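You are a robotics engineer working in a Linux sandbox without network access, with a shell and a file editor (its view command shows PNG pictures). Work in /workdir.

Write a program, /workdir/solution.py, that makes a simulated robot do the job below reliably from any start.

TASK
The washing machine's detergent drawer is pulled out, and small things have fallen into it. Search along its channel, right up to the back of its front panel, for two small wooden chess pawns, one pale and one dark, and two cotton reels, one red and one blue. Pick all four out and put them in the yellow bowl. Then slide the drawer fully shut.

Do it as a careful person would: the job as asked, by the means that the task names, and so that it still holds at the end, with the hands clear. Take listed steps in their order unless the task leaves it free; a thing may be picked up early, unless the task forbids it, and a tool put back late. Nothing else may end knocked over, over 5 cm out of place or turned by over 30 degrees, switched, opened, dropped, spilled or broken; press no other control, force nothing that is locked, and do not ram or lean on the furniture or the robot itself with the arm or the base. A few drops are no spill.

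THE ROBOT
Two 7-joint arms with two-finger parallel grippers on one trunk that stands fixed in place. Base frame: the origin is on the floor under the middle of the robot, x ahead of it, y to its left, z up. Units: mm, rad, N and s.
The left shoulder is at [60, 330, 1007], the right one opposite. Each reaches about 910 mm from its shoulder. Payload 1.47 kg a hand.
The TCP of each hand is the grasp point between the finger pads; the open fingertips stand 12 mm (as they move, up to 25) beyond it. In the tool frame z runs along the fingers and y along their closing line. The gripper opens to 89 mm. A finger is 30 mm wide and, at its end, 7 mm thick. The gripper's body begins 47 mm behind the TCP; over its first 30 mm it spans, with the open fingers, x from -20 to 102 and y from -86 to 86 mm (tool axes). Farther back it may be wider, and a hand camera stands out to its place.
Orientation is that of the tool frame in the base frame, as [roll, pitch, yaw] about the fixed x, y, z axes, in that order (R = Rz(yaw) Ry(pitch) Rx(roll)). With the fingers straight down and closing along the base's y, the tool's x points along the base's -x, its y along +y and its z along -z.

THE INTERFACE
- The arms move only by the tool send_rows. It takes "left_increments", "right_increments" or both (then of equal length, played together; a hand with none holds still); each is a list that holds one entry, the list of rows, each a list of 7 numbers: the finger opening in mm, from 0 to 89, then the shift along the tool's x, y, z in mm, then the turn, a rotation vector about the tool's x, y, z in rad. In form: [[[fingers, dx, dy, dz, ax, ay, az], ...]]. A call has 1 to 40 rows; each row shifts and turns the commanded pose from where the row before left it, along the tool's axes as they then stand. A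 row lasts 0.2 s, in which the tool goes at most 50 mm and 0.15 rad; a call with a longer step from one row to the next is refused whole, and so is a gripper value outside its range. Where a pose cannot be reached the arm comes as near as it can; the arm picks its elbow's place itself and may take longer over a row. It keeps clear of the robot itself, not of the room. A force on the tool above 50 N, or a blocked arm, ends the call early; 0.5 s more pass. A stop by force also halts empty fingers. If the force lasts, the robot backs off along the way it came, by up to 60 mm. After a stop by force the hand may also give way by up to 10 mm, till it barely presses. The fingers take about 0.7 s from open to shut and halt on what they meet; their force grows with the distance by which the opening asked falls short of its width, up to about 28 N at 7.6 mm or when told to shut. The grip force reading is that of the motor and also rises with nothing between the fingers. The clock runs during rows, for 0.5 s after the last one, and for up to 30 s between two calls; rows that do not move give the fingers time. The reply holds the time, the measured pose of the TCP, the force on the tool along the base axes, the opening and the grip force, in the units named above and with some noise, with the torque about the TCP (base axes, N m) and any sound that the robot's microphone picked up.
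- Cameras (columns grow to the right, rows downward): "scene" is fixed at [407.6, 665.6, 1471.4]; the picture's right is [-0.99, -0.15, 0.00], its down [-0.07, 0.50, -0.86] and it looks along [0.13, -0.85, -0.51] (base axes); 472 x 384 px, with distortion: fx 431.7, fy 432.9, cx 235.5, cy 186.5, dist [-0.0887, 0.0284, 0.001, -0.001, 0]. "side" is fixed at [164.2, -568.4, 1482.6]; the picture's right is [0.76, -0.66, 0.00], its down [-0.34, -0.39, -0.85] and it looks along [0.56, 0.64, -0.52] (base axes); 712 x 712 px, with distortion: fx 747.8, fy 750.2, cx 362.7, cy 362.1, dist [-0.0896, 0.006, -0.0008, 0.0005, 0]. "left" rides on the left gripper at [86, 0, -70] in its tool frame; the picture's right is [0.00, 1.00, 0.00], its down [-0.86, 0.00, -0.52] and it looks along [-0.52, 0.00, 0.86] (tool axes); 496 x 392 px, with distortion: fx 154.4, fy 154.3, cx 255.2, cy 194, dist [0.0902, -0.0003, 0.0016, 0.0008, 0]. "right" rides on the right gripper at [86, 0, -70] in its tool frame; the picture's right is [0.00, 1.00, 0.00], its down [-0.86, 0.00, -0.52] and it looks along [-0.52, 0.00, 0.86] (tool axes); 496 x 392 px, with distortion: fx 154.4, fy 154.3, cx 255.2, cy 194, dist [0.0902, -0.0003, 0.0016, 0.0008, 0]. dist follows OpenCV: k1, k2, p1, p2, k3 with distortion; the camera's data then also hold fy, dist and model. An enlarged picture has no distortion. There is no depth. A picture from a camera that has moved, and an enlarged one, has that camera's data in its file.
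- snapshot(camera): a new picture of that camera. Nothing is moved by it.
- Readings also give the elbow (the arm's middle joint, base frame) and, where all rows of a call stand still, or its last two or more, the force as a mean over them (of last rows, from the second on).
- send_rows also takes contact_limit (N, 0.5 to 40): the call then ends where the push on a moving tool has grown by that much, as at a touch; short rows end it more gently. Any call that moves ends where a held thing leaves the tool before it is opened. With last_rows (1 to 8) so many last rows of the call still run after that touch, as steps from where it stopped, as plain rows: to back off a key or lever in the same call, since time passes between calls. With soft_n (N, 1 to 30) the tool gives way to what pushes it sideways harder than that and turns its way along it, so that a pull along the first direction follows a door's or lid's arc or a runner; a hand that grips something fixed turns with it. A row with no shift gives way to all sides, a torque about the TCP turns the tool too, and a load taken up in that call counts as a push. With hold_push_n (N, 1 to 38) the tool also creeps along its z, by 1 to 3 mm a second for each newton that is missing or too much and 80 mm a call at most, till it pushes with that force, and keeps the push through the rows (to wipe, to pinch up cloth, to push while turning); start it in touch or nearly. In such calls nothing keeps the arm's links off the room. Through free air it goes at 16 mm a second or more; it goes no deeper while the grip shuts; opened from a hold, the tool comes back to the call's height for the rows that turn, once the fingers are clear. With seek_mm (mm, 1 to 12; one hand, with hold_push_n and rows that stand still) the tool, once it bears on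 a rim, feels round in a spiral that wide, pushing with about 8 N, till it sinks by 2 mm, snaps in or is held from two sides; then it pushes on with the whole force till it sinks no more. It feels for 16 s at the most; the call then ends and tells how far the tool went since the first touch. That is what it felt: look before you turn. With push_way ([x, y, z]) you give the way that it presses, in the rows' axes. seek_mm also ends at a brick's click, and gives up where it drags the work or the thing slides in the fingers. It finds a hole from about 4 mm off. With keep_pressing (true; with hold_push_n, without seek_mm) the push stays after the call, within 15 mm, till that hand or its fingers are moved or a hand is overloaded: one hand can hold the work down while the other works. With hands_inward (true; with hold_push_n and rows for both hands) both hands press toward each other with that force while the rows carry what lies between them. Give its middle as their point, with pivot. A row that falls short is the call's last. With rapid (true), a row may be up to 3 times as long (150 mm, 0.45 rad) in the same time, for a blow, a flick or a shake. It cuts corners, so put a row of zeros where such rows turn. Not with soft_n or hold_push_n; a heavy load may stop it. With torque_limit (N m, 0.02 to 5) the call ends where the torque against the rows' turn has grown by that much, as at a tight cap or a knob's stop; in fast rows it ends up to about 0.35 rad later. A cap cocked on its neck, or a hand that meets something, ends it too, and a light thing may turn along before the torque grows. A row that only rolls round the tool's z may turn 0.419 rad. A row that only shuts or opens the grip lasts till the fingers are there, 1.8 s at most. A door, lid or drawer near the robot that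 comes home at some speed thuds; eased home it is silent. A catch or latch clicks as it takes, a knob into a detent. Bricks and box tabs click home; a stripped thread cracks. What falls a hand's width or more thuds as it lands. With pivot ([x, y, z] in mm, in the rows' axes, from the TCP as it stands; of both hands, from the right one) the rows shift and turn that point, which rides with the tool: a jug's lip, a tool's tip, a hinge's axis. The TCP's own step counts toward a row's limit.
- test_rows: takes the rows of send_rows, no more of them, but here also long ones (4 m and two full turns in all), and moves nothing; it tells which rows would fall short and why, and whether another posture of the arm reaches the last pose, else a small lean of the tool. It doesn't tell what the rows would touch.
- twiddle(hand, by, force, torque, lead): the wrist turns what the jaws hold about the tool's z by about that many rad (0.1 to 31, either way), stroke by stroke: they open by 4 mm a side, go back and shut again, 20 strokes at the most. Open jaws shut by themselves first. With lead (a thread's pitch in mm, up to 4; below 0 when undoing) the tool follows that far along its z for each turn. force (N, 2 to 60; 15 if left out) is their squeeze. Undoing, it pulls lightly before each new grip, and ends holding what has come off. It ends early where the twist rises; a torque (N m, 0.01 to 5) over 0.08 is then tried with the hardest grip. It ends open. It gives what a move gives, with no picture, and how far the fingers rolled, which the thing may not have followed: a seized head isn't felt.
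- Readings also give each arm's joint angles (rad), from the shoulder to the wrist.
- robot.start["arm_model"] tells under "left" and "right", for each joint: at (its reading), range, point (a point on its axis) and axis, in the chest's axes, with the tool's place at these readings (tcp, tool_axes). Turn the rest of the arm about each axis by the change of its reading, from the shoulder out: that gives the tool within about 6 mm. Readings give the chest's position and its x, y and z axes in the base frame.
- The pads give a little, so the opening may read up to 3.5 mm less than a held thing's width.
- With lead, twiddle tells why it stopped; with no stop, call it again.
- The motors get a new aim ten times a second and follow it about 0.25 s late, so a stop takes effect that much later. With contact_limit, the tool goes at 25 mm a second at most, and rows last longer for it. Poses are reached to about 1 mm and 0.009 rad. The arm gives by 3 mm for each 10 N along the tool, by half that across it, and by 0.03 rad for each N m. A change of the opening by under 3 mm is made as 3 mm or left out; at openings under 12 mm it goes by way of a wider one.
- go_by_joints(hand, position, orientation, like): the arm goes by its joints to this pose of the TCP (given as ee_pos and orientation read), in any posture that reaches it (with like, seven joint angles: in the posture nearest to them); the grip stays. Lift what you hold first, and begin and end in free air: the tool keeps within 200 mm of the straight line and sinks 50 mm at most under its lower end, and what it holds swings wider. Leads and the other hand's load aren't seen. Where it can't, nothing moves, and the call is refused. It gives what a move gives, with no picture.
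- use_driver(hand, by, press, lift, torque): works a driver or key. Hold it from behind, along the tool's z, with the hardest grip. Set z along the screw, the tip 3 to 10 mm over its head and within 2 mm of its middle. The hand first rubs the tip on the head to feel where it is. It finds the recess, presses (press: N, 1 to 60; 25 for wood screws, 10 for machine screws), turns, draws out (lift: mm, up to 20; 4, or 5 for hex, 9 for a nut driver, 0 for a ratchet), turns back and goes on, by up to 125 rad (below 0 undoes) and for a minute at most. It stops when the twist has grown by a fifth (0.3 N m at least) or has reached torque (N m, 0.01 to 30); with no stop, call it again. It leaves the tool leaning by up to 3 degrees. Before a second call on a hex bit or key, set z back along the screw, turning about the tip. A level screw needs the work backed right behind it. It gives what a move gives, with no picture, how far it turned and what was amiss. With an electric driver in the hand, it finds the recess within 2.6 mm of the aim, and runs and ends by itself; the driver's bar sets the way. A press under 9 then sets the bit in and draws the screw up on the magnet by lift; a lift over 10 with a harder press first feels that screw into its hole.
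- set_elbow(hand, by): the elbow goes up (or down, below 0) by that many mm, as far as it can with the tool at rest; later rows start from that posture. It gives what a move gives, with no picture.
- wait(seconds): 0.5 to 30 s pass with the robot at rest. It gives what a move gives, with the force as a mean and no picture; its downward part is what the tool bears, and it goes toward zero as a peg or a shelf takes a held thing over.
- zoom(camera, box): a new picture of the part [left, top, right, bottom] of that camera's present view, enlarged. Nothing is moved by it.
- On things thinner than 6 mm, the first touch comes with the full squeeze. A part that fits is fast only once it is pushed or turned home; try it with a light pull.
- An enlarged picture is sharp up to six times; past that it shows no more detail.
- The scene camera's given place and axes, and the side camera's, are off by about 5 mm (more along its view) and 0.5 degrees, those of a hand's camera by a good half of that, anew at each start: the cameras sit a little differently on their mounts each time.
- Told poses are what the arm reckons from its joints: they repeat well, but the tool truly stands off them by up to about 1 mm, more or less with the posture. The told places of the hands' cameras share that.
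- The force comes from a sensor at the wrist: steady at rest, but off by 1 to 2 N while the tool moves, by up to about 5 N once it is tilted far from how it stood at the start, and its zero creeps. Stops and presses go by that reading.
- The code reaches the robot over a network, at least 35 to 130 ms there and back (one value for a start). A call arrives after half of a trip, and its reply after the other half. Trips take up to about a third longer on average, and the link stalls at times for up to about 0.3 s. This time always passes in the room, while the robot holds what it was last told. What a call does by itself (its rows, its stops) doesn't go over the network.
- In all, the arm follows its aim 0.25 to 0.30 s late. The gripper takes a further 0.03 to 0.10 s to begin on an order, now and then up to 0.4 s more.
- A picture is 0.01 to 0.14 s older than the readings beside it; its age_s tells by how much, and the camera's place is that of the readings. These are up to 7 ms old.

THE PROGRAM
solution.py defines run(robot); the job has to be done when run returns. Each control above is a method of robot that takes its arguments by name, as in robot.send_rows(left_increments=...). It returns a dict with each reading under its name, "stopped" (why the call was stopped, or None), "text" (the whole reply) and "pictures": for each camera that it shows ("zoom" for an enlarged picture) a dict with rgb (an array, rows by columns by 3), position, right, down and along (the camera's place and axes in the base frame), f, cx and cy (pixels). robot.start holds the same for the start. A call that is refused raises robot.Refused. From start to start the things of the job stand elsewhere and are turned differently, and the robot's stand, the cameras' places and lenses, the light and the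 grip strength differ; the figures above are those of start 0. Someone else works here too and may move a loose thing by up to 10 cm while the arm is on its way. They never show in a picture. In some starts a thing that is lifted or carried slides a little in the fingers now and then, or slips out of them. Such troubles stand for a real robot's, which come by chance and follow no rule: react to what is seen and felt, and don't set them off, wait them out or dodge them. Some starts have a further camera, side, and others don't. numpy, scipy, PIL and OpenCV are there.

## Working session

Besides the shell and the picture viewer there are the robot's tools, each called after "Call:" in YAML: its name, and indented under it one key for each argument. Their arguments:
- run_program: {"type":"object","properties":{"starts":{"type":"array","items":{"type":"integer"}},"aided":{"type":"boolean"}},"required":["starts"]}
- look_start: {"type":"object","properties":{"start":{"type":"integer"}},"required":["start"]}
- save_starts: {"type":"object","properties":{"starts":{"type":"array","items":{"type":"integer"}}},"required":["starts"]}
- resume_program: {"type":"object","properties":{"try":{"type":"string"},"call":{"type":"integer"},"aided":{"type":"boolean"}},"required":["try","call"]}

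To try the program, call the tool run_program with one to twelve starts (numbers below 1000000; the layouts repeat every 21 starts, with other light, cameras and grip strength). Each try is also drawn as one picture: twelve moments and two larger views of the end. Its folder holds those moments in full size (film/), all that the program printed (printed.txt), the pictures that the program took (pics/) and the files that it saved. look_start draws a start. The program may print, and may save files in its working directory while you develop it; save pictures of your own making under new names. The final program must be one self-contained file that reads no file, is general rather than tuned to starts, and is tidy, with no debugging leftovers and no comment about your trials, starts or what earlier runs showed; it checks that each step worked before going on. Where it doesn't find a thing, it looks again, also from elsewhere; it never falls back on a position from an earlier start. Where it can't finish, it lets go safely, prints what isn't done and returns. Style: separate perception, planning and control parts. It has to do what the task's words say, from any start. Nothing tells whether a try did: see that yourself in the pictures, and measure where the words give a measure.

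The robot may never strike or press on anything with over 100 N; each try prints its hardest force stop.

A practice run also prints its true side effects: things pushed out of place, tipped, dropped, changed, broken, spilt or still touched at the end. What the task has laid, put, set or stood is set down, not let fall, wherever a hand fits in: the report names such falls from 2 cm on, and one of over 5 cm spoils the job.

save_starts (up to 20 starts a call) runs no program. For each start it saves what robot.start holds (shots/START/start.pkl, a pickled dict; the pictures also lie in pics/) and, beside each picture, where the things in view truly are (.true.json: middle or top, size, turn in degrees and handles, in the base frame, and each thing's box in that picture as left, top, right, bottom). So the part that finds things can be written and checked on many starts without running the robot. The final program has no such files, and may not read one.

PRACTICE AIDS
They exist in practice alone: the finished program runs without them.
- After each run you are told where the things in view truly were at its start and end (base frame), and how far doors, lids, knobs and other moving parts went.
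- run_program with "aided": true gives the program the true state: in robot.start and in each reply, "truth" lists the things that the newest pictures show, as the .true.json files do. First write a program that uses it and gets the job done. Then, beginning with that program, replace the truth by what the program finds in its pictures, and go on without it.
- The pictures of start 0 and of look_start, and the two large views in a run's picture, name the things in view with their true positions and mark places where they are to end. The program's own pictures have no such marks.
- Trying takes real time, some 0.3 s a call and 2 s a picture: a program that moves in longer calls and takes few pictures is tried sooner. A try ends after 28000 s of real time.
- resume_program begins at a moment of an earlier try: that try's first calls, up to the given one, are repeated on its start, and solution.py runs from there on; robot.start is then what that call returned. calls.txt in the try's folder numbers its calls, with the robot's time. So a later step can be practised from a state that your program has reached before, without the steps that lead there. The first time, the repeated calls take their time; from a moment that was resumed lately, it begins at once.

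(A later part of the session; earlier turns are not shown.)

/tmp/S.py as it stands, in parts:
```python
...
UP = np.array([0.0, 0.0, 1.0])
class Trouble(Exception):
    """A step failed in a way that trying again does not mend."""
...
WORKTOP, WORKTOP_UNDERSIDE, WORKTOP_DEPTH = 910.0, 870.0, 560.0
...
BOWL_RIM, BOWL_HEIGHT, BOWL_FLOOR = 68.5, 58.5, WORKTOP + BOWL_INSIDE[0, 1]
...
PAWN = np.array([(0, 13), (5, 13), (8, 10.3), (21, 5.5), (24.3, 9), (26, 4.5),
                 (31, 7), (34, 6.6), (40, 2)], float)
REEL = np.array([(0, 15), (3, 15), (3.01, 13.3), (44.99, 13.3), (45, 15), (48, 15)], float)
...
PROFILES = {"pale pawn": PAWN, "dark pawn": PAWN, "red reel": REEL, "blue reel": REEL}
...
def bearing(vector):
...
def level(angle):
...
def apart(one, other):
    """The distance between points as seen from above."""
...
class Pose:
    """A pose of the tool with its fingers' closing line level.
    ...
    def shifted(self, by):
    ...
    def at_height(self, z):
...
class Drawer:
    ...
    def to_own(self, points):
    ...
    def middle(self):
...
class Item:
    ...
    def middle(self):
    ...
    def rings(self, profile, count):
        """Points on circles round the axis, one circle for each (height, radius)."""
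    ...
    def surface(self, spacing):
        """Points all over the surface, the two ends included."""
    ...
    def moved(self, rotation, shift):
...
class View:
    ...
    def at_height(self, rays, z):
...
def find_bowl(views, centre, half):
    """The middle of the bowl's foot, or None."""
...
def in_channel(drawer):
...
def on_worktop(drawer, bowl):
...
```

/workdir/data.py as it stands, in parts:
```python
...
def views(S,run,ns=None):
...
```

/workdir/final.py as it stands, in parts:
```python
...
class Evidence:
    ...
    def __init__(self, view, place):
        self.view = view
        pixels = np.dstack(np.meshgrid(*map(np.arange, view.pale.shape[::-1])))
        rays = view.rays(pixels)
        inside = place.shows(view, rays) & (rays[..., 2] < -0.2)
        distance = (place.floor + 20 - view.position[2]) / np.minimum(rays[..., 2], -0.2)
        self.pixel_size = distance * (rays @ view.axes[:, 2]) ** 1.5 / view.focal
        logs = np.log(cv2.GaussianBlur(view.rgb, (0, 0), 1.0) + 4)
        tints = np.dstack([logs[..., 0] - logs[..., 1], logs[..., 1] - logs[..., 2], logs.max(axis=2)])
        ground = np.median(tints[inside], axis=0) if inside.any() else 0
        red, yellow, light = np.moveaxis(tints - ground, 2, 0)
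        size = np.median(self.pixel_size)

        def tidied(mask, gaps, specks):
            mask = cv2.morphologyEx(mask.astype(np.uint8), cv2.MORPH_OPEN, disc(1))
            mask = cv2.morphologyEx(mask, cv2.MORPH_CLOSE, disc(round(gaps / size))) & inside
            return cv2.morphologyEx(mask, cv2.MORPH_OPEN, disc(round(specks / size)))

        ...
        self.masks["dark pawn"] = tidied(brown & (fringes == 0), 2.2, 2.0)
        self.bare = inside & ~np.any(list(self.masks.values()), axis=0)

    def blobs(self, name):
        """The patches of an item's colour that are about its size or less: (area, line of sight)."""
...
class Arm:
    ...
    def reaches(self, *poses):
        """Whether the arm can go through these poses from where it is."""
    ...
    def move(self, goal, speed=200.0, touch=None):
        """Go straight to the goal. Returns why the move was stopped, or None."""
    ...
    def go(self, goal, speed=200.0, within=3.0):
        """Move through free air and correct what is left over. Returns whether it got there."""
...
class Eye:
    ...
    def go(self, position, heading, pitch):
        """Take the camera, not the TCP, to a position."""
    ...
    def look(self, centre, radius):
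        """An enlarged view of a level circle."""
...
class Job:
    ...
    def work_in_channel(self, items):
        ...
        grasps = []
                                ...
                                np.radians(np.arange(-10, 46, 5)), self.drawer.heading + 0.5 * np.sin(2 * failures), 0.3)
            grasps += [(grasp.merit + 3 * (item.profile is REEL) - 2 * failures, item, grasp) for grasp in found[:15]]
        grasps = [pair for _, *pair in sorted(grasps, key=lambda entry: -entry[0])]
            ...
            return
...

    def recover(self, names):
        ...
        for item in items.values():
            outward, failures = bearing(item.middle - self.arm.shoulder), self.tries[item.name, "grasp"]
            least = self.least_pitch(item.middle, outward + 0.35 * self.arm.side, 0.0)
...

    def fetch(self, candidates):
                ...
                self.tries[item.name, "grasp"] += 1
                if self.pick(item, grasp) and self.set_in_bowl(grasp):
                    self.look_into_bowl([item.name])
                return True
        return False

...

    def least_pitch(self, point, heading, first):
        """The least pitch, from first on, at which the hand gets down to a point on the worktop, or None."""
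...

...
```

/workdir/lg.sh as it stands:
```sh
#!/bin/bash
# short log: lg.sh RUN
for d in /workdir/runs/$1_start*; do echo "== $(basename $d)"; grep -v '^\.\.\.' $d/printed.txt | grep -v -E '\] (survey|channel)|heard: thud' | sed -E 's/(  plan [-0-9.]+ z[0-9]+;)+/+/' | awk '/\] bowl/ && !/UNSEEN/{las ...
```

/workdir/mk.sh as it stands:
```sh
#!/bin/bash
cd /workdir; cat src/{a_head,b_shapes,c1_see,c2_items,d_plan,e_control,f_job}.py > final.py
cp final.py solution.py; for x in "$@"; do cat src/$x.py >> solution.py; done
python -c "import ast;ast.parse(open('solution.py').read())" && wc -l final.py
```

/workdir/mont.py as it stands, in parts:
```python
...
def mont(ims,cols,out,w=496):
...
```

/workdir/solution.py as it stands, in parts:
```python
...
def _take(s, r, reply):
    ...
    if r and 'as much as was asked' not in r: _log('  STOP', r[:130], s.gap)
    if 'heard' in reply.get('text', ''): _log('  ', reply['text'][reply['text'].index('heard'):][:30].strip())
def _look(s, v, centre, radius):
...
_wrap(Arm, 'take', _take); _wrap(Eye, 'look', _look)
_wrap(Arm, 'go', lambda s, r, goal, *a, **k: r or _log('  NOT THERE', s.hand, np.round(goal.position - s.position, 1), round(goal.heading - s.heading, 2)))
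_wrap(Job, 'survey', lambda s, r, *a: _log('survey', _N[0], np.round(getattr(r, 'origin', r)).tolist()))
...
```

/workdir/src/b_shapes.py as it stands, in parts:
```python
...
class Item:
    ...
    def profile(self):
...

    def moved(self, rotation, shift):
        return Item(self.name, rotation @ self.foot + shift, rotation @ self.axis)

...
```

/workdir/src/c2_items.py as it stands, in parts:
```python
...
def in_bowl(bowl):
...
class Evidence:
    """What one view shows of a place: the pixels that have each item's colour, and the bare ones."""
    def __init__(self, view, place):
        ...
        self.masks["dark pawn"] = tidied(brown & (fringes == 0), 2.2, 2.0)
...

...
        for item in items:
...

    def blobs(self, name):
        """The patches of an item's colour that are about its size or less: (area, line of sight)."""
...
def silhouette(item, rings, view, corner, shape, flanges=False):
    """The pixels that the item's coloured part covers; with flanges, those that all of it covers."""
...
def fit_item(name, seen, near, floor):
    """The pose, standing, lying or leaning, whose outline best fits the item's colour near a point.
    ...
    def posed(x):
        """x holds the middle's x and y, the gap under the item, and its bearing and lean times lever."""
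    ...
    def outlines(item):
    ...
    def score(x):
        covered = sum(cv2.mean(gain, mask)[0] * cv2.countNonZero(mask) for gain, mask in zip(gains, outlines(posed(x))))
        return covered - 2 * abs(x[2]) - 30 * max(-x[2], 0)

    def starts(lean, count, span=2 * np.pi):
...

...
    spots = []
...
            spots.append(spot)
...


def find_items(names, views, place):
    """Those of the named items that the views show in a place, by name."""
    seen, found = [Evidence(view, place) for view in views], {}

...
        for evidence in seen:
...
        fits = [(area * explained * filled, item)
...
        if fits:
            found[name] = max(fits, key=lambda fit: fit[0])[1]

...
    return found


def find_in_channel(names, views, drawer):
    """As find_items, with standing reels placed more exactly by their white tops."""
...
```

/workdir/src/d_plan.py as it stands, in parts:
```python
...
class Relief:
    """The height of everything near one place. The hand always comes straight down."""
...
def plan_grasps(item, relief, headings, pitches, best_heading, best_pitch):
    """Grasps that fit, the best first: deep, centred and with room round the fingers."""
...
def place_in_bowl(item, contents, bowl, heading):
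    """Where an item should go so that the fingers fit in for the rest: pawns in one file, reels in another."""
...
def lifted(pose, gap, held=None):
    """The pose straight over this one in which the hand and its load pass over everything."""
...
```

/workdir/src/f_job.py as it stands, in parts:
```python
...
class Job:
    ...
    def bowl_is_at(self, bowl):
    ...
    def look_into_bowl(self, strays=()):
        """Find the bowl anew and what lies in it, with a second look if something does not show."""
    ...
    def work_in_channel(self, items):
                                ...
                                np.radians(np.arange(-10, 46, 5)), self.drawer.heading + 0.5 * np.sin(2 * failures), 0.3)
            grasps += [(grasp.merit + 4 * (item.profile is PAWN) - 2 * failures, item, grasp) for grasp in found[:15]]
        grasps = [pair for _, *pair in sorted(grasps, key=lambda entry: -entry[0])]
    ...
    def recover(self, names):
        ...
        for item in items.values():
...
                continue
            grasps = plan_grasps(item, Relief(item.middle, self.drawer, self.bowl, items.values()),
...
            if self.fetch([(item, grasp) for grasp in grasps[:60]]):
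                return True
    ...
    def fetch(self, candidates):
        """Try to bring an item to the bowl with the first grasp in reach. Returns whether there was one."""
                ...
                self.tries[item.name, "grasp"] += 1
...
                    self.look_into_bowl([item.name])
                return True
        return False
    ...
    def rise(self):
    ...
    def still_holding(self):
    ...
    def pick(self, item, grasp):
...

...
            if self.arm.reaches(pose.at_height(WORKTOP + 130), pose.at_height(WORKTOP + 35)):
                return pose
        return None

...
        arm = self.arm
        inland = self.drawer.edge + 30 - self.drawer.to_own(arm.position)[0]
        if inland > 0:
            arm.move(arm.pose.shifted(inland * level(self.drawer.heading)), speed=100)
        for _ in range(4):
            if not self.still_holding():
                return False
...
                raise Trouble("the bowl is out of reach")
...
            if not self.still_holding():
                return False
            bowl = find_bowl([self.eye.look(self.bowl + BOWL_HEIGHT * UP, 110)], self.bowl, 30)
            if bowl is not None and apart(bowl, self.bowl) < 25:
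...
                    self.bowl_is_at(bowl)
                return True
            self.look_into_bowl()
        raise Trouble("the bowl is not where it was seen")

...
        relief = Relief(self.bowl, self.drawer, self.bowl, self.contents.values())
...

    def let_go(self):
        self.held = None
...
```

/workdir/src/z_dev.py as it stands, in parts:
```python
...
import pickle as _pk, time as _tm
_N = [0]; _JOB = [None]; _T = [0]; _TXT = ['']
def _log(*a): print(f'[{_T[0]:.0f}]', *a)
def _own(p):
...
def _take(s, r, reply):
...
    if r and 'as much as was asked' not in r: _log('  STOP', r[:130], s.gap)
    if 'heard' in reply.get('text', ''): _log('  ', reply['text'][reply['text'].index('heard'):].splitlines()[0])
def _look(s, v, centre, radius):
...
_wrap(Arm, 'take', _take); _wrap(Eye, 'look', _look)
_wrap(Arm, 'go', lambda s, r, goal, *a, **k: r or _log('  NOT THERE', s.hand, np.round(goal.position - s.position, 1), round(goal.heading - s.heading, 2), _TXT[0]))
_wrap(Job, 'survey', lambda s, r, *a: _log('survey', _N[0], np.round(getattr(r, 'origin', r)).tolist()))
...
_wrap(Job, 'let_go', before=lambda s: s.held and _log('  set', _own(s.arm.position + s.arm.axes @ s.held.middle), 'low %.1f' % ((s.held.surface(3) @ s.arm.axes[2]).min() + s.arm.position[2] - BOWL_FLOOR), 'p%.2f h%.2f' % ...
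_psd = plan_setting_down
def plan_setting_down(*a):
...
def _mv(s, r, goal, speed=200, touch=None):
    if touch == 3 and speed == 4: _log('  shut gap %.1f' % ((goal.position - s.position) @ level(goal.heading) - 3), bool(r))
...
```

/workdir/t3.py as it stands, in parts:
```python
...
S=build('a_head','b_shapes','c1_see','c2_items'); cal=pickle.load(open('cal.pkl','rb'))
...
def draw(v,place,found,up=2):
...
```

```bash
cd /workdir && python - <<'E'
p='src/f_job.py'; s=open(p).read()
old=s[s.index("    def least_pitch("):s.index("    def let_go(")]
s=s.replace(old,'''    def reaching_for(self, point):
        """The steepest pose, over a point of the worktop, from which the hand gets down to it, or None."""
        heading = bearing(point - self.arm.shoulder) + 0.35 * self.arm.side
        for pitch in np.arange(0, 1.25, 0.1):
            pose = Pose(point, heading, float(pitch))
            if self.arm.reaches(pose.at_height(WORKTOP + 130), pose.at_height(WORKTOP + 35)):
                return pose
        return None

    def hover_over_bowl(self, gap):
        """Carry the item over the bowl and see that the bowl is still there. Returns whether it is still held."""
        arm = self.arm
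        inland = self.drawer.edge + 30 - self.drawer.to_own(arm.position)[0]
        if inland > 0:
            arm.move(arm.pose.shifted(inland * level(self.drawer.heading)), speed=100)
        for _ in range(4):
            if not self.still_holding():
                return False
            way = self.reaching_for(self.bowl - 12 * level(bearing(self.bowl - arm.shoulder)))
            if way is None:
                raise Trouble("the bowl is out of reach")
            arm.move(lifted(way, gap, self.held), speed=100)
            if not self.still_holding():
                return False
            bowl = find_bowl([self.eye.look(self.bowl + BOWL_HEIGHT * UP, 110)], self.bowl, 30)
            if bowl is not None and apart(bowl, self.bowl) < 25:
                if apart(bowl, self.bowl) > 4:
                    self.bowl_is_at(bowl)
                return True
            self.look_into_bowl()
        raise Trouble("the bowl is not where it was seen")

    def set_in_bowl(self, gap):
        """From over the bowl, lower the held item till it rests on a free spot, and let go."""
        arm, over, blocked = self.arm, self.arm.pose, []
        ways = [Pose(self.bowl, over.heading + swing * arm.side, over.pitch + more)
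                for swing in (0, 0.45, 0.9) for more in (0, 0.1, 0.2, 0.3)]
        wanted = place_in_bowl(self.held, self.contents.values(), self.bowl, over.heading)
        relief = Relief(self.bowl, self.drawer, self.bowl, self.contents.values())
        for enough in (12, 14, 17, 20, 24, 28, 34, 40):
            plans = plan_setting_down(self.held, gap + 6, ways, wanted, relief, blocked)
            pose = next((plan for plan in plans
                         if arm.reaches(lifted(plan, gap, self.held), plan.shifted(-6 * UP))), None)
            if pose is None:
                raise Trouble("the hand does not reach into the bowl")
            if arm.go(lifted(pose, gap, self.held), speed=100, within=1.5) and self.still_holding():
                arm.move(pose.shifted(-6 * UP), speed=20, touch=3)
            if not self.still_holding():
                return self.rise()
            item = self.held.moved(arm.axes, arm.position)
            height = item.surface(3.0)[:, 2].min() - BOWL_FLOOR
            if height < enough or arm.position[2] < pose.position[2] + 4 and height < 40:
                self.contents[item.name] = item
                return self.let_go()
            blocked.append((pose.position + pose.axes @ self.held.middle, height))
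            self.rise()
        raise Trouble("there is no room in the bowl")

''')
s=s.replace('''                if self.pick(item, grasp) and self.set_in_bowl(grasp):
                    self.look_into_bowl([item.name])
''','''                if self.pick(item, grasp) and self.hover_over_bowl(grasp.width):
                    self.set_in_bowl(grasp.width)
                    self.look_into_bowl([item.name])
''')
old=s[s.index("            outward, failures = bearing(item.middle"):s.index("            if self.fetch([(item, grasp) for grasp in grasps[:60]])")]
s=s.replace(old,'''            way, failures = self.reaching_for(item.middle), self.tries[item.name, "grasp"]
            if way is None or failures >= 10:
                continue
            grasps = plan_grasps(item, Relief(item.middle, self.drawer, self.bowl, items.values()),
                                 np.sort(way.heading + self.arm.side * np.arange(-0.6, 2.6, 0.15)),
                                 way.pitch + np.arange(0, 0.5, 0.12),
                                 way.heading + 0.5 * np.sin(2 * failures), way.pitch + 0.1)
''')
s=s.replace("3 * (item.profile is REEL) - 2 * failures","4 * (item.profile is PAWN) - 2 * failures")
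open(p,'w').write(s)

p='src/c2_items.py'; s=open(p).read()
old=s[s.index("def find_items("):s.index("def find_in_channel(")]
s=s.replace(old,'''def find_items(names, views, place):
    """Those of the named items that the views show in a place, by name."""
    seen, found = [Evidence(view, place) for view in views], {}

    def fit_among_others(name, spots):
        others = [item for item in found.values() if item.name != name]
        for evidence in seen:
            evidence.allow_for(others)
        fits = [(area * explained * filled, item)
                for item, area, explained, filled in (fit_item(name, seen, spot, place.floor, others) for spot in spots)
                if area > 40 and min(explained, filled) > 0.55]
        if fits:
            found[name] = max(fits, key=lambda fit: fit[0])[1]

    order = sorted(names, key=lambda name: (PROFILES[name] is PAWN, name == "dark pawn", name))
    for name in order:
        fit_among_others(name, likely_spots(name, seen, place.floor))
    for name in order[:-1] if found else []:
        if name not in found or any(0 < apart(found[name].middle, other.middle) < 50 for other in found.values()):
            fit_among_others(name, likely_spots(name, seen, place.floor))
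    return found


''')
s=s.replace('''def find_items(''','''def likely_spots(name, seen, floor):
    """Where the largest patches of an item's colour lie."""
    blobs = [(area, evidence.view.at_height(ray, floor + 18)) for evidence in seen for area, ray in evidence.blobs(name)]
    spots = []
    for _, spot in sorted(blobs, key=lambda blob: -blob[0]):
        if all(apart(spot, other) > 30 for other in spots):
            spots.append(spot)
    return spots[:4]


def find_items(''')
s=s.replace('''        self.bare = inside & ~np.any(list(self.masks.values()), axis=0)

''','''        self.bare = self.plain = inside & ~np.any(list(self.masks.values()), axis=0)

    def allow_for(self, items):
        """What these items cover is not bare: something else may be hidden there."""
        self.bare = self.plain.copy()
        for item in items:
            self.bare &= 0 == silhouette(item, item.rings(item.profile, 14), self.view,
                                         np.zeros(2), self.bare.shape, flanges=True)

''')
open(p,'w').write(s)

p='src/z_dev.py'; s=open(p).read()
old=s[s.index("_psd = plan_setting_down"):s.index("def _mv(")]
s=s.replace(old,'''_psd = plan_setting_down
def plan_setting_down(*a):
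    if a[-1]: _log('  blocked at', _own(a[-1][-1][0]), round(a[-1][-1][1]))
    return _psd(*a)
''')
s=s.replace("_log('  NOT THERE', s.hand, np.round(goal.position - s.position, 1), round(goal.heading - s.heading, 2))","_log('  NOT THERE', s.hand, np.round(goal.position - s.position, 1), round(goal.heading - s.heading, 2), _TXT[0])")
s=s.replace("_T = [0]","_T = [0]; _TXT = ['']").replace("    _T[0] = reply.get('time', 0)\n","    _T[0] = reply.get('time', 0); t = reply.get('text', ''); _TXT[0] = t[t.find('(row'):][:70] if 'out of reach' in t else ''\n")
s=s.replace("reply['text'][reply['text'].index('heard'):][:30].strip())","reply['text'][reply['text'].index('heard'):].splitlines()[0])")
open(p,'w').write(s)
E
grep -n "def fit_item" -A45 src/c2_items.py | head -5; cat t3.py
```

```text
110:def fit_item(name, seen, near, floor):
111-    """The pose, standing, lying or leaning, whose outline best fits the item's colour near a point.
112-
113-    Returns the item, the area of its colour that this explains, and the shares of
114-    that colour explained and of the outline filled.
from data import *
from mont import mont
import time,sys
S=build('a_head','b_shapes','c1_see','c2_items'); cal=pickle.load(open('cal.pkl','rb'))
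COL={'pale pawn':(255,255,0),'dark pawn':(0,255,0),'red reel':(255,0,255),'blue reel':(0,255,255)}
def draw(v,place,found,up=2):
    E=S.Evidence(v,place); im=cv2.resize(v.rgb.clip(0,255).astype('u1'),None,fx=1,fy=1); mk=(im*.35).astype('u1'); mk[E.bare]+=50
    for n,m in E.masks.items(): mk[m>0]=COL[n]
    for it in found.values():
        m=S.silhouette(it,it.rings(it.profile,20),v,np.zeros(2),E.bare.shape,True); cs,_=cv2.findContours(m,0,1); cv2.drawContours(im,cs,-1,COL[it.name],1)
    return [im,mk]
def err(it,truth):
    T=[t for t in truth if it.name[-4:] in t['name']]; t=min(T,key=lambda t:np.linalg.norm(it.middle-t['centre']))
    return f"{it.name[:4]}{np.round(it.middle-t['centre'],1).tolist()}t{np.degrees(np.arccos(it.axis[2])):.0f}/{t['tilt']}".replace(' ','')
if __name__=='__main__':
  ims=[]; mode=sys.argv[1]
  for run in RUNS:
    c,o,h,e=cal[run]; d=S.Drawer(o,h,e); D=load(run,mode); pairs=list(zip(D[::2],D[1::2]))
    for k,(a,b) in enumerate(pairs if len(sys.argv)>2 else [pairs[0 if mode=='tray' else -1]]):
        V=[S.View(x['pic']).correct(c) for x in (a,b)]; t0=time.time()
        place=S.in_channel(d) if mode=='tray' else S.in_bowl(S.find_bowl(V,np.array(things(b,'bowl')[0]['centre']),20))
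        f=S.find_items(S.PROFILES,V,place) if mode!='tray' else S.find_in_channel(S.PROFILES,V,d)
        n=sum(1 for t in things(b,'pawn')+things(b,'reel') if (t['centre'][2]<900)==(mode=='tray'))
        print(run[4:],k,len(f),'/',n,*[err(it,b['truth']+a['truth']) for it in f.values()],round(time.time()-t0,1))
        if k==0: ims+=draw(V[0],place,f)
  mont(ims,4,'pics/m.png',400)
```

```bash
cd /workdir && python - <<'E'
p='src/c2_items.py'; s=open(p).read()
s=s.replace("def fit_item(name, seen, near, floor):","def fit_item(name, seen, near, floor, solids):")
s=s.replace('''    Returns the item, the area of its colour that this explains, and the shares of
    that colour explained and of the outline filled.
''','''    It keeps out of the solids, which are other items. Returns the item, the area of its colour
    that this explains, and the shares of that colour explained and of the outline filled.
''')
s=s.replace('''        covered = sum(cv2.mean(gain, mask)[0] * cv2.countNonZero(mask) for gain, mask in zip(gains, outlines(posed(x))))
        return covered - 2 * abs(x[2]) - 30 * max(-x[2], 0)
''','''        item = posed(x)
        covered = sum(cv2.mean(gain, mask)[0] * cv2.countNonZero(mask) for gain, mask in zip(gains, outlines(item)))
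        return covered - 2 * abs(x[2]) - 30 * max(-x[2], 0) - 20 * sum(item.overlap(other) for other in solids)
''')
old=s[s.index("def find_items("):s.index("def find_in_channel(")]
s=s.replace(old,'''def find_items(names, views, place):
    """Those of the named items that the views show in a place, by name."""
    seen, found, merits = [Evidence(view, place) for view in views], {}, Counter()

    def fit(name, solid):
        others = [item for item in found.values() if item.name != name]
        for evidence in seen:
            evidence.allow_for(others)
        fits = [fit_item(name, seen, spot, place.floor, others * solid) for spot in likely_spots(name, seen, place.floor)]
        fits = [(area * explained * filled, item) for item, area, explained, filled in fits
                if area > 40 and min(explained, filled) > 0.55
                and all(np.linalg.norm(item.middle - other.middle) > 15 for other in others)]
        if fits:
            merits[name], found[name] = max(fits, key=lambda pair: pair[0])

    for name in sorted(names, key=lambda name: (PROFILES[name] is PAWN, name == "dark pawn")):
        fit(name, solid=False)
    # Things that stand close hide each other, so those are fitted again, the least clearly seen first.
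    for name in sorted(names, key=merits.__getitem__) if found else []:
        if name not in found or any(0 < apart(found[name].middle, other.middle) < 42 for other in found.values()):
            fit(name, solid=True)
    return found


''')
open(p,'w').write(s)
p='src/b_shapes.py'; s=open(p).read()
s=s.replace('''    def moved(self, rotation, shift):''','''    def overlap(self, other):
        """Roughly how deeply two items would be inside each other."""
        def core(item):
            heights = item.profile[-1, 0] * np.array([0.28, 0.5, 0.72])
            return item.foot + heights[:, None] * item.axis, np.interp(heights, *item.profile.T)

        (centres, sizes), (other_centres, other_sizes) = core(self), core(other)
        distances = np.linalg.norm(centres[:, None] - other_centres, axis=2)
        return max((sizes[:, None] + other_sizes - distances).max(), 0.0)

    def moved(self, rotation, shift):''')
open(p,'w').write(s)
E
cat > t7.py <<'E'
# last bowl look of unaided runs against the truth at the end
from t3 import *
END={'017_start2':([760,58],[[766,76,937],[783,78,942],[779,43,941],[750,49,941]]),
'017_start7':([677,20],[[669,-5,927],[674,48,941],[657,17,941],[700,19,941]]),
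'016_start8':([829,23],[[843,10,938],[842,39,937],[865,24,942],[820,21,941]]),
'017_start6':([787,-77],[[764,-80,937],[804,-51,943],[790,-63,932],[793,-97,941]]),
'017_start9':([681,5],[[667,26,937],[690,27,939],[705,4,941],[663,-5,941]]),
'014_start1':([849,100],[[829,90,937],[854,79,937],[871,101,941],[852,124,941]]),
'014_start10':([788,73],[[772,91,937],[789,48,940],[777,66,932],[813,84,945]]),
'017_start11':([657,-94],[[687,-94,929],[662,-117,937],[670,-78,941],[637,-90,941]])}
ims=[]
for run,(b,T) in END.items():
    V=[v for v in views(S,run) if v.d['radius']==105][-2:]; t0=time.time()
    bowl=S.find_bowl(V,V[0].d['bowl'],105); place=S.in_bowl(bowl); f=S.find_items(S.PROFILES,V,place); T=np.array(T)
    print(run,(bowl[:2]-b).round(1),*[f"{n[:4]}{min((i.middle-t for t in (T[:2] if 'pawn' in n else T[2:])),key=np.linalg.norm).round().astype(int).tolist()}t{np.degrees(np.arccos(i.axis[2])):.0f}".replace(' ','') for n,i in f.items()],round(time.time()-t0,1))
    ims+=draw(V[0],place,f)
mont(ims,4,'pics/m.png',400)
E
python t7.py
```

```text
017_start2 [-1.3  1. ] red[0,1,2]t10 blue[-1,1,0]t0 pale[0,1,0]t0 dark[-1,1,-1]t30 1.8
017_start7 [ 2.2 -2.8] red[3,-3,0]t0 blue[3,-4,0]t0 pale[2,-3,0]t101 dark[2,-3,-1]t23 1.7
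016_start8 [-3.  1.] red[9,-2,-10]t90 blue[-1,1,0]t0 pale[0,1,-1]t0 dark[-2,-2,0]t0 1.7
017_start6 [-0.6 -0.3] red[-1,0,0]t90 blue[0,-1,0]t0 pale[0,0,0]t0 dark[0,-1,-2]t28 2.1
017_start9 [0.4 1.1] red[0,1,0]t0 blue[1,1,0]t0 pale[1,1,0]t0 dark[-2,0,1]t18 1.7
014_start1 [-0.1  1.6] red[1,1,0]t0 blue[1,1,0]t0 pale[0,1,0]t0 dark[-2,2,0]t0 1.7
014_start10 [-0.9  0.4] red[0,-1,0]t90 blue[0,0,0]t35 pale[0,0,0]t0 dark[-2,1,0]t18 1.7
017_start11 [1.6 0.1] red[2,-1,0]t0 blue[2,0,0]t0 pale[2,1,-2]t101 dark[2,2,0]t0 1.8
```

View /workdir/pics/m.png

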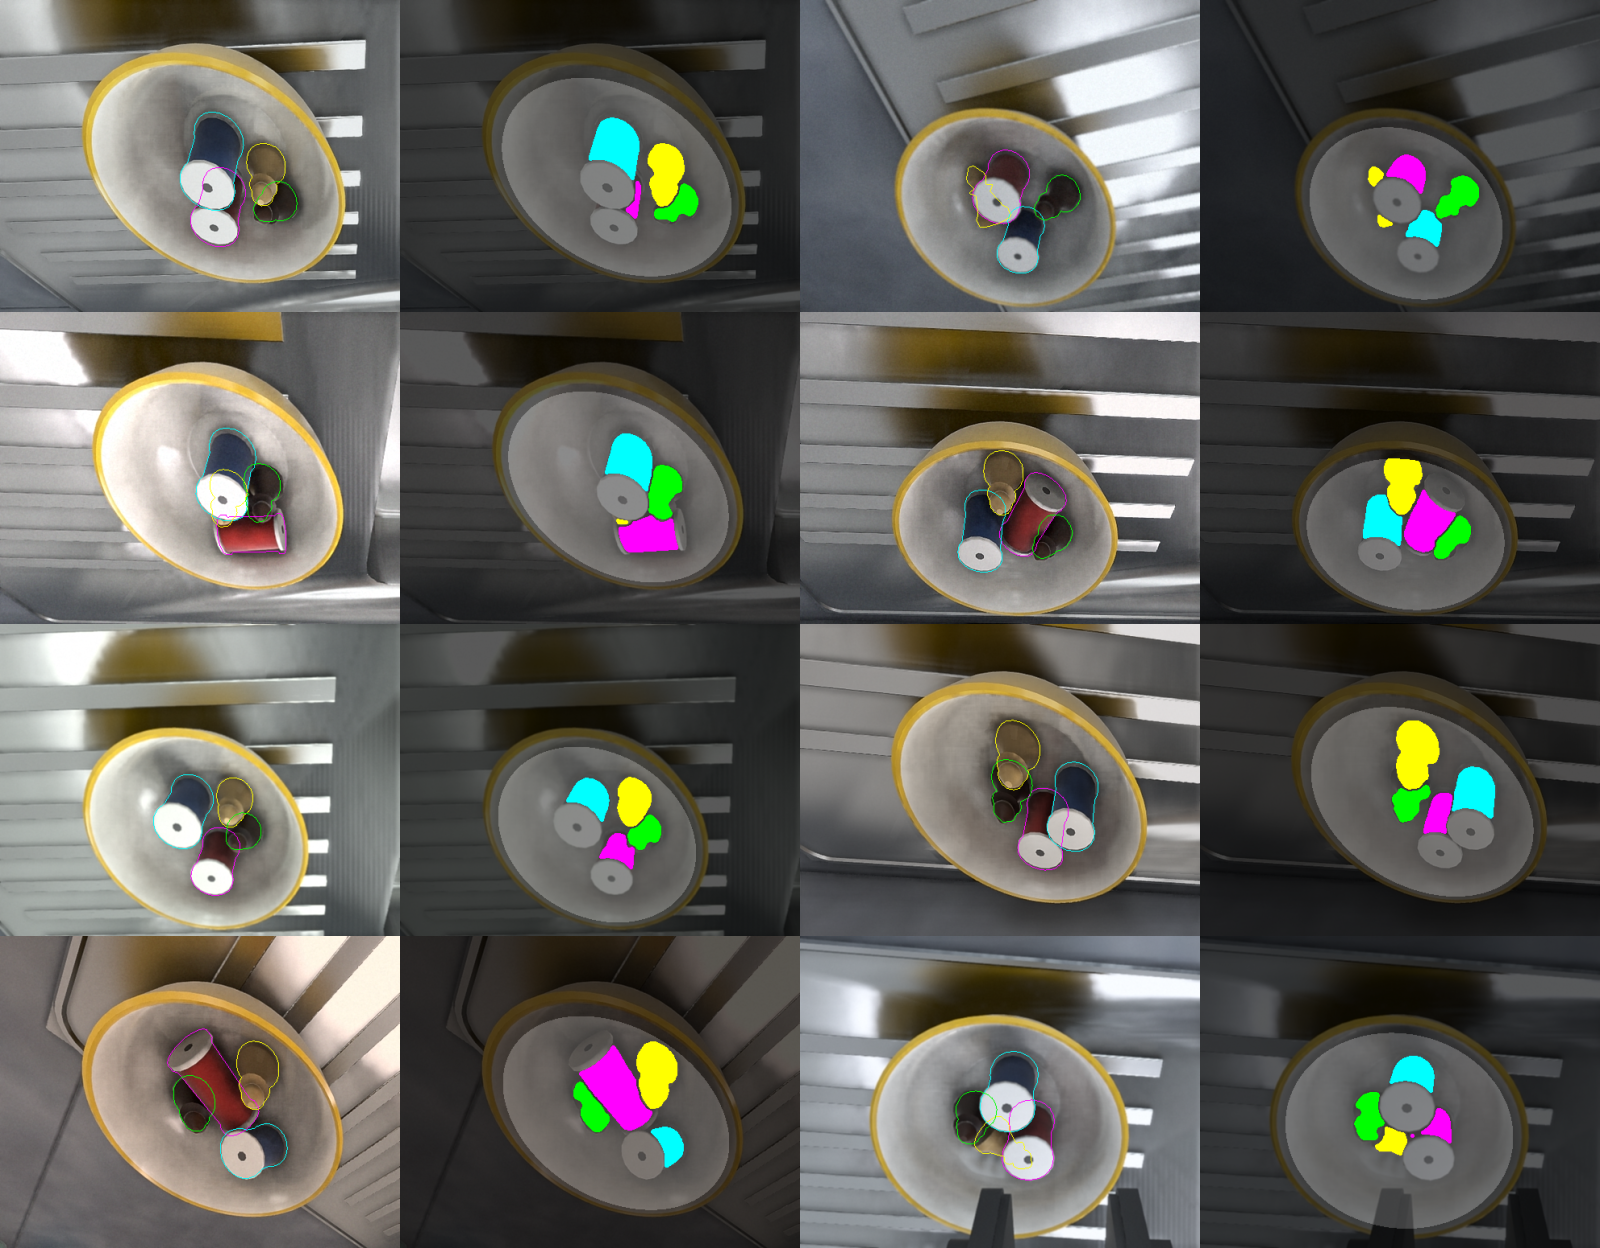

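```bash
cd /workdir && ./mk.sh z_dev && python t3.py tray | cut -c1-170
```

```text
1324 final.py
start0 0 4 / 4 red[0.3,-0.5,0.0]t0/0 blue[-0.3,-0.7,0.0]t0/0 pale[-0.4,-0.1,0.0]t0/0 dark[-0.2,0.1,0.0]t0/0 0.8
start3 0 4 / 4 red[0.7,-0.6,0.0]t0/0 blue[0.3,0.1,0.0]t0/0 pale[1.0,-0.8,0.0]t0/0 dark[-0.1,-0.7,0.0]t0/0 0.7
start1 0 4 / 4 red[0.8,0.7,0.0]t0/0 blue[0.6,0.7,0.0]t0/0 pale[0.2,0.7,0.0]t0/0 dark[0.0,1.6,0.0]t0/0 0.8
start8 0 4 / 4 red[-0.8,1.2,0.0]t0/0 blue[-1.0,1.3,0.0]t0/0 pale[-1.0,0.3,0.0]t0/0 dark[-1.6,1.4,0.0]t0/0 0.9
start10 0 4 / 4 red[-0.7,0.1,0.0]t0/0 blue[-0.6,0.2,0.0]t0/0 pale[-0.3,0.6,0.0]t0/0 dark[-1.0,-0.2,0.0]t0/0 0.8
start14 0 4 / 4 red[0.3,-0.8,0.0]t0/0 blue[0.4,-0.7,0.0]t0/0 pale[-0.3,-0.9,0.0]t0/0 dark[-0.1,-0.8,0.0]t0/0 0.8
start15 0 4 / 4 red[0.5,-0.1,0.0]t0/0 blue[0.1,0.0,0.0]t0/0 pale[0.4,-0.3,0.0]t0/0 dark[-0.2,-0.9,0.0]t0/0 0.8
start18 0 4 / 4 red[0.6,-0.5,0.0]t0/0 blue[-0.6,-0.0,0.0]t0/0 pale[0.2,-0.1,0.0]t0/0 dark[0.2,-0.4,0.0]t0/0 0.8
```

Call:
run_program:
  starts: [7]

```text
start 7: the program ran to its end; ended at 268 s after 158 calls; force stops 0; side effects: none; picture: runs/019_start7/film.png
truly, at the start (base frame, mm): chess pawn middle [295.0, 151.0, 780.0], turned -85.0 degrees; cereal bowl middle [677.0, 18.0, 940.0], turned 125.0 degrees; chess pawn middle [291.0, 201.0, 780.0], turned -85.0 degrees; cotton reel middle [338.0, 150.0, 784.0], turned -85.0 degrees; cotton reel middle [333.0, 210.0, 784.0], turned -85.0 degrees; detergent drawer middle [291.0, 179.0, 780.0], slid to 130.0 (shut 0.0, open 130.0)
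truly, at the end (base frame, mm): chess pawn middle [683.0, -5.0, 937.0], turned -97.0 degrees; cereal bowl middle [677.0, 18.0, 940.0], turned 126.0 degrees; chess pawn middle [658.0, 2.0, 937.0], turned -87.0 degrees; cotton reel middle [663.0, 37.0, 943.0], turned -52.0 degrees; cotton reel middle [691.0, 30.0, 941.0], turned -110.0 degrees; detergent drawer middle [421.0, 190.0, 780.0], slid to -0.0 (shut 0.0, open 130.0); washing machine delay button middle [388.0, -4.0, 752.0], slid to -0.0 (shut 0.0, open 2.0); washing machine speed button middle [394.0, -68.0, 752.0], slid to -0.0 (shut 0.0, open 2.0); laundry capsule middle [485.0, -422.0, 944.0], turned -85.0 degrees; laundry capsule middle [489.0, -472.0, 944.0], turned -85.0 degrees; laundry capsule middle [485.0, -422.0, 924.0], turned -85.0 degrees; laundry capsule tub middle [510.0, -445.0, 952.0], turned -85.0 degrees; fabric softener bottle middle [621.0, -389.0, 1045.0], turned -95.0 degrees; washing machine start button middle [400.0, -133.0, 752.0], slid to -0.0 (shut 0.0, open 2.0); laundry capsule middle [531.0, -418.0, 924.0], turned -85.0 degrees; laundry capsule middle [535.0, -467.0, 924.0], turned -85.0 degrees
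truly, parts that move: detergent drawer slides from 0 (shut) to 130 (open) mm: 130 at the start, -0 to 130 on the way, -0 at the end; washing machine delay button slides from 0 (shut) to 2 (open) mm: -0 at the start, -0 to -0 on the way, -0 at the end; washing machine speed button slides from 0 (shut) to 2 (open) mm: -0 at the start, -0 to -0 on the way, -0 at the end; washing machine start button slides from 0 (shut) to 2 (open) mm: -0 at the start, -0 to -0 on the way, -0 at the end; washer door turns from 0 (shut) to 125 (open) degrees: 0 at the start, 0 to 0 on the way, 0 at the end; washing machine programme dial turns from 0 (shut) to 315 (open) degrees: 0 at the start, 0 to 0 on the way, 0 at the end
..................................................................................................................................................................................................................................................................................................................................................................................................................................................................................................................................................................................................................................................................................................................................................................................................................................................................................................................................................................................................................................................................................................................................................................................................................................................................................................................................................................................................................................................................................................................................................................................................................................................................................................................................................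.................................................................................................................................................................................................................................................................................................................................................................................................................................................................................................................................................................................................................................................................................................................................................................................................................................................
```

```bash
cd /workdir && ./lg.sh 019
```

```text
== 019_start7
[30] left drawer [293.6 177.8] 4.9 111.5 cal [-3.8 -1.  -0.2  2.3 -0.  -1.8]
[56] pick pale pawn h0 p15 c4.0 w18.0 b10.8 16.9
[71]   set [407, -214, 937] low -0.3 p0.21 h-0.12 16.9 [ 0.2 -0.4  0.8]
[103] pick dark pawn h0 p15 c4.0 w18.0 b10.8 16.9
[118]   set [381, -208, 945] low 6.4 p0.10 h-0.12 16.9 [ 0.7 -0.1  0.3]
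[150] pick blue reel h38 p15 c3.0 w30.0 b10.5 29.6
[165]   set [418, -177, 941] low -1.1 p0.20 h0.33 29.1 [0.3 0.1 0.9]
[198] pick red reel h-38 p15 c3.0 w30.0 b7.5 29.6
[212]   set [386, -167, 946] low 2.3 p0.10 h-0.12 29.6 [ 0.4 -0.2 -0.4]
[220] bowl 27 [399, -191, 910] pale[403,-213,937]t0 dark[381,-205,937]t0 blue[402,-176,946]t34 red[369,-163,943]t53 
[255]   shut gap 3.3 True
[263]   shut gap 3.5 True
Done: both pawns and both reels are in the bowl, and the drawer is shut.
```

```bash
cd /workdir && cat > t8.py <<'E'
# t8.py RUN bowl|tray n n ... : overlay of a fit
from t3 import *
V=views(S,sys.argv[1],[int(x) for x in sys.argv[3:]])
place=S.in_bowl(S.find_bowl(V,V[0].d['bowl'],105)) if sys.argv[2]=='bowl' else S.in_channel(V[0].drawer) if sys.argv[2]=='tray' else S.on_worktop(V[0].drawer,V[0].d['bowl'])
f=S.find_items(S.PROFILES,V,place); print([(n,i.middle.round().tolist(),round(np.degrees(np.arccos(i.axis[2])))) for n,i in f.items()])
mont([x for v in V for x in draw(v,place,f)],4,'pics/m.png',350)
E
python t8.py 019_start7 bowl 25 26
```

```text
[('red reel', [666.0, 37.0, 941.0], 0), ('blue reel', [693.0, 29.0, 941.0], 0), ('pale pawn', [684.0, -4.0, 937.0], 0), ('dark pawn', [661.0, 1.0, 937.0], 0)]
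```

View /workdir/pics/m.png

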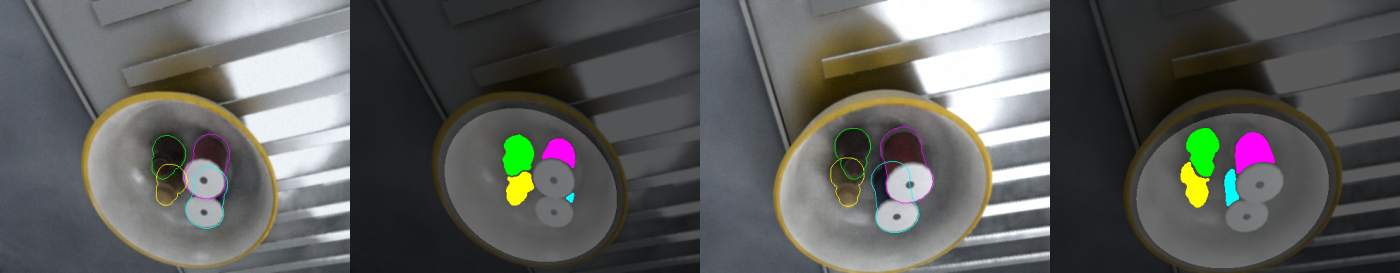

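```bash
cd /workdir && python - <<'E'
p='src/c2_items.py'; s=open(p).read()
s=s.replace('''    for name in sorted(names, key=lambda name: (PROFILES[name] is PAWN, name == "dark pawn")):
        fit(name, solid=False)
''','''    def rank(name):
        """Shadows can pass for the dark pawn, so it comes last; of the rest, the most clearly seen first."""
        return name == "dark pawn", -sum(area for evidence in seen for area, _ in evidence.blobs(name))

    for name in sorted(names, key=rank):
        fit(name, solid=False)
''')
open(p,'w').write(s)
E
python t7.py | cut -c1-150; python t8.py 019_start7 bowl 25 26; ./mk.sh z_dev
```

```text
017_start2 [-1.3  1. ] blue[-1,1,0]t0 pale[0,1,0]t0 red[0,1,2]t10 dark[-1,1,-1]t30 1.6
017_start7 [ 2.2 -2.8] red[3,-3,0]t0 blue[3,-4,0]t0 pale[2,-3,0]t101 dark[2,-3,-1]t23 1.8
016_start8 [-3.  1.] red[9,-2,-10]t90 blue[-1,1,0]t0 pale[0,1,-1]t0 dark[-2,-2,0]t0 1.7
017_start6 [-0.6 -0.3] red[-1,0,0]t90 blue[0,-1,0]t0 pale[0,0,0]t0 dark[0,-1,-2]t28 2.2
017_start9 [0.4 1.1] pale[1,1,0]t0 blue[1,1,0]t0 red[0,1,0]t0 dark[-2,0,1]t18 1.8
014_start1 [-0.1  1.6] blue[1,1,0]t0 pale[0,1,0]t0 red[1,1,0]t0 dark[-2,2,0]t0 1.8
014_start10 [-0.9  0.4] red[0,-1,0]t90 pale[0,0,0]t0 blue[0,0,0]t35 dark[-2,1,0]t18 1.8
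017_start11 [1.6 0.1] pale[2,1,-2]t101 blue[2,0,0]t0 red[2,0,4]t6 dark[2,2,0]t0 1.8
[('pale pawn', [684.0, -4.0, 937.0], 0), ('red reel', [666.0, 37.0, 941.0], 0), ('blue reel', [693.0, 29.0, 941.0], 0), ('dark pawn', [661.0, 1.0, 937.0], 0)]
1328 final.py
```

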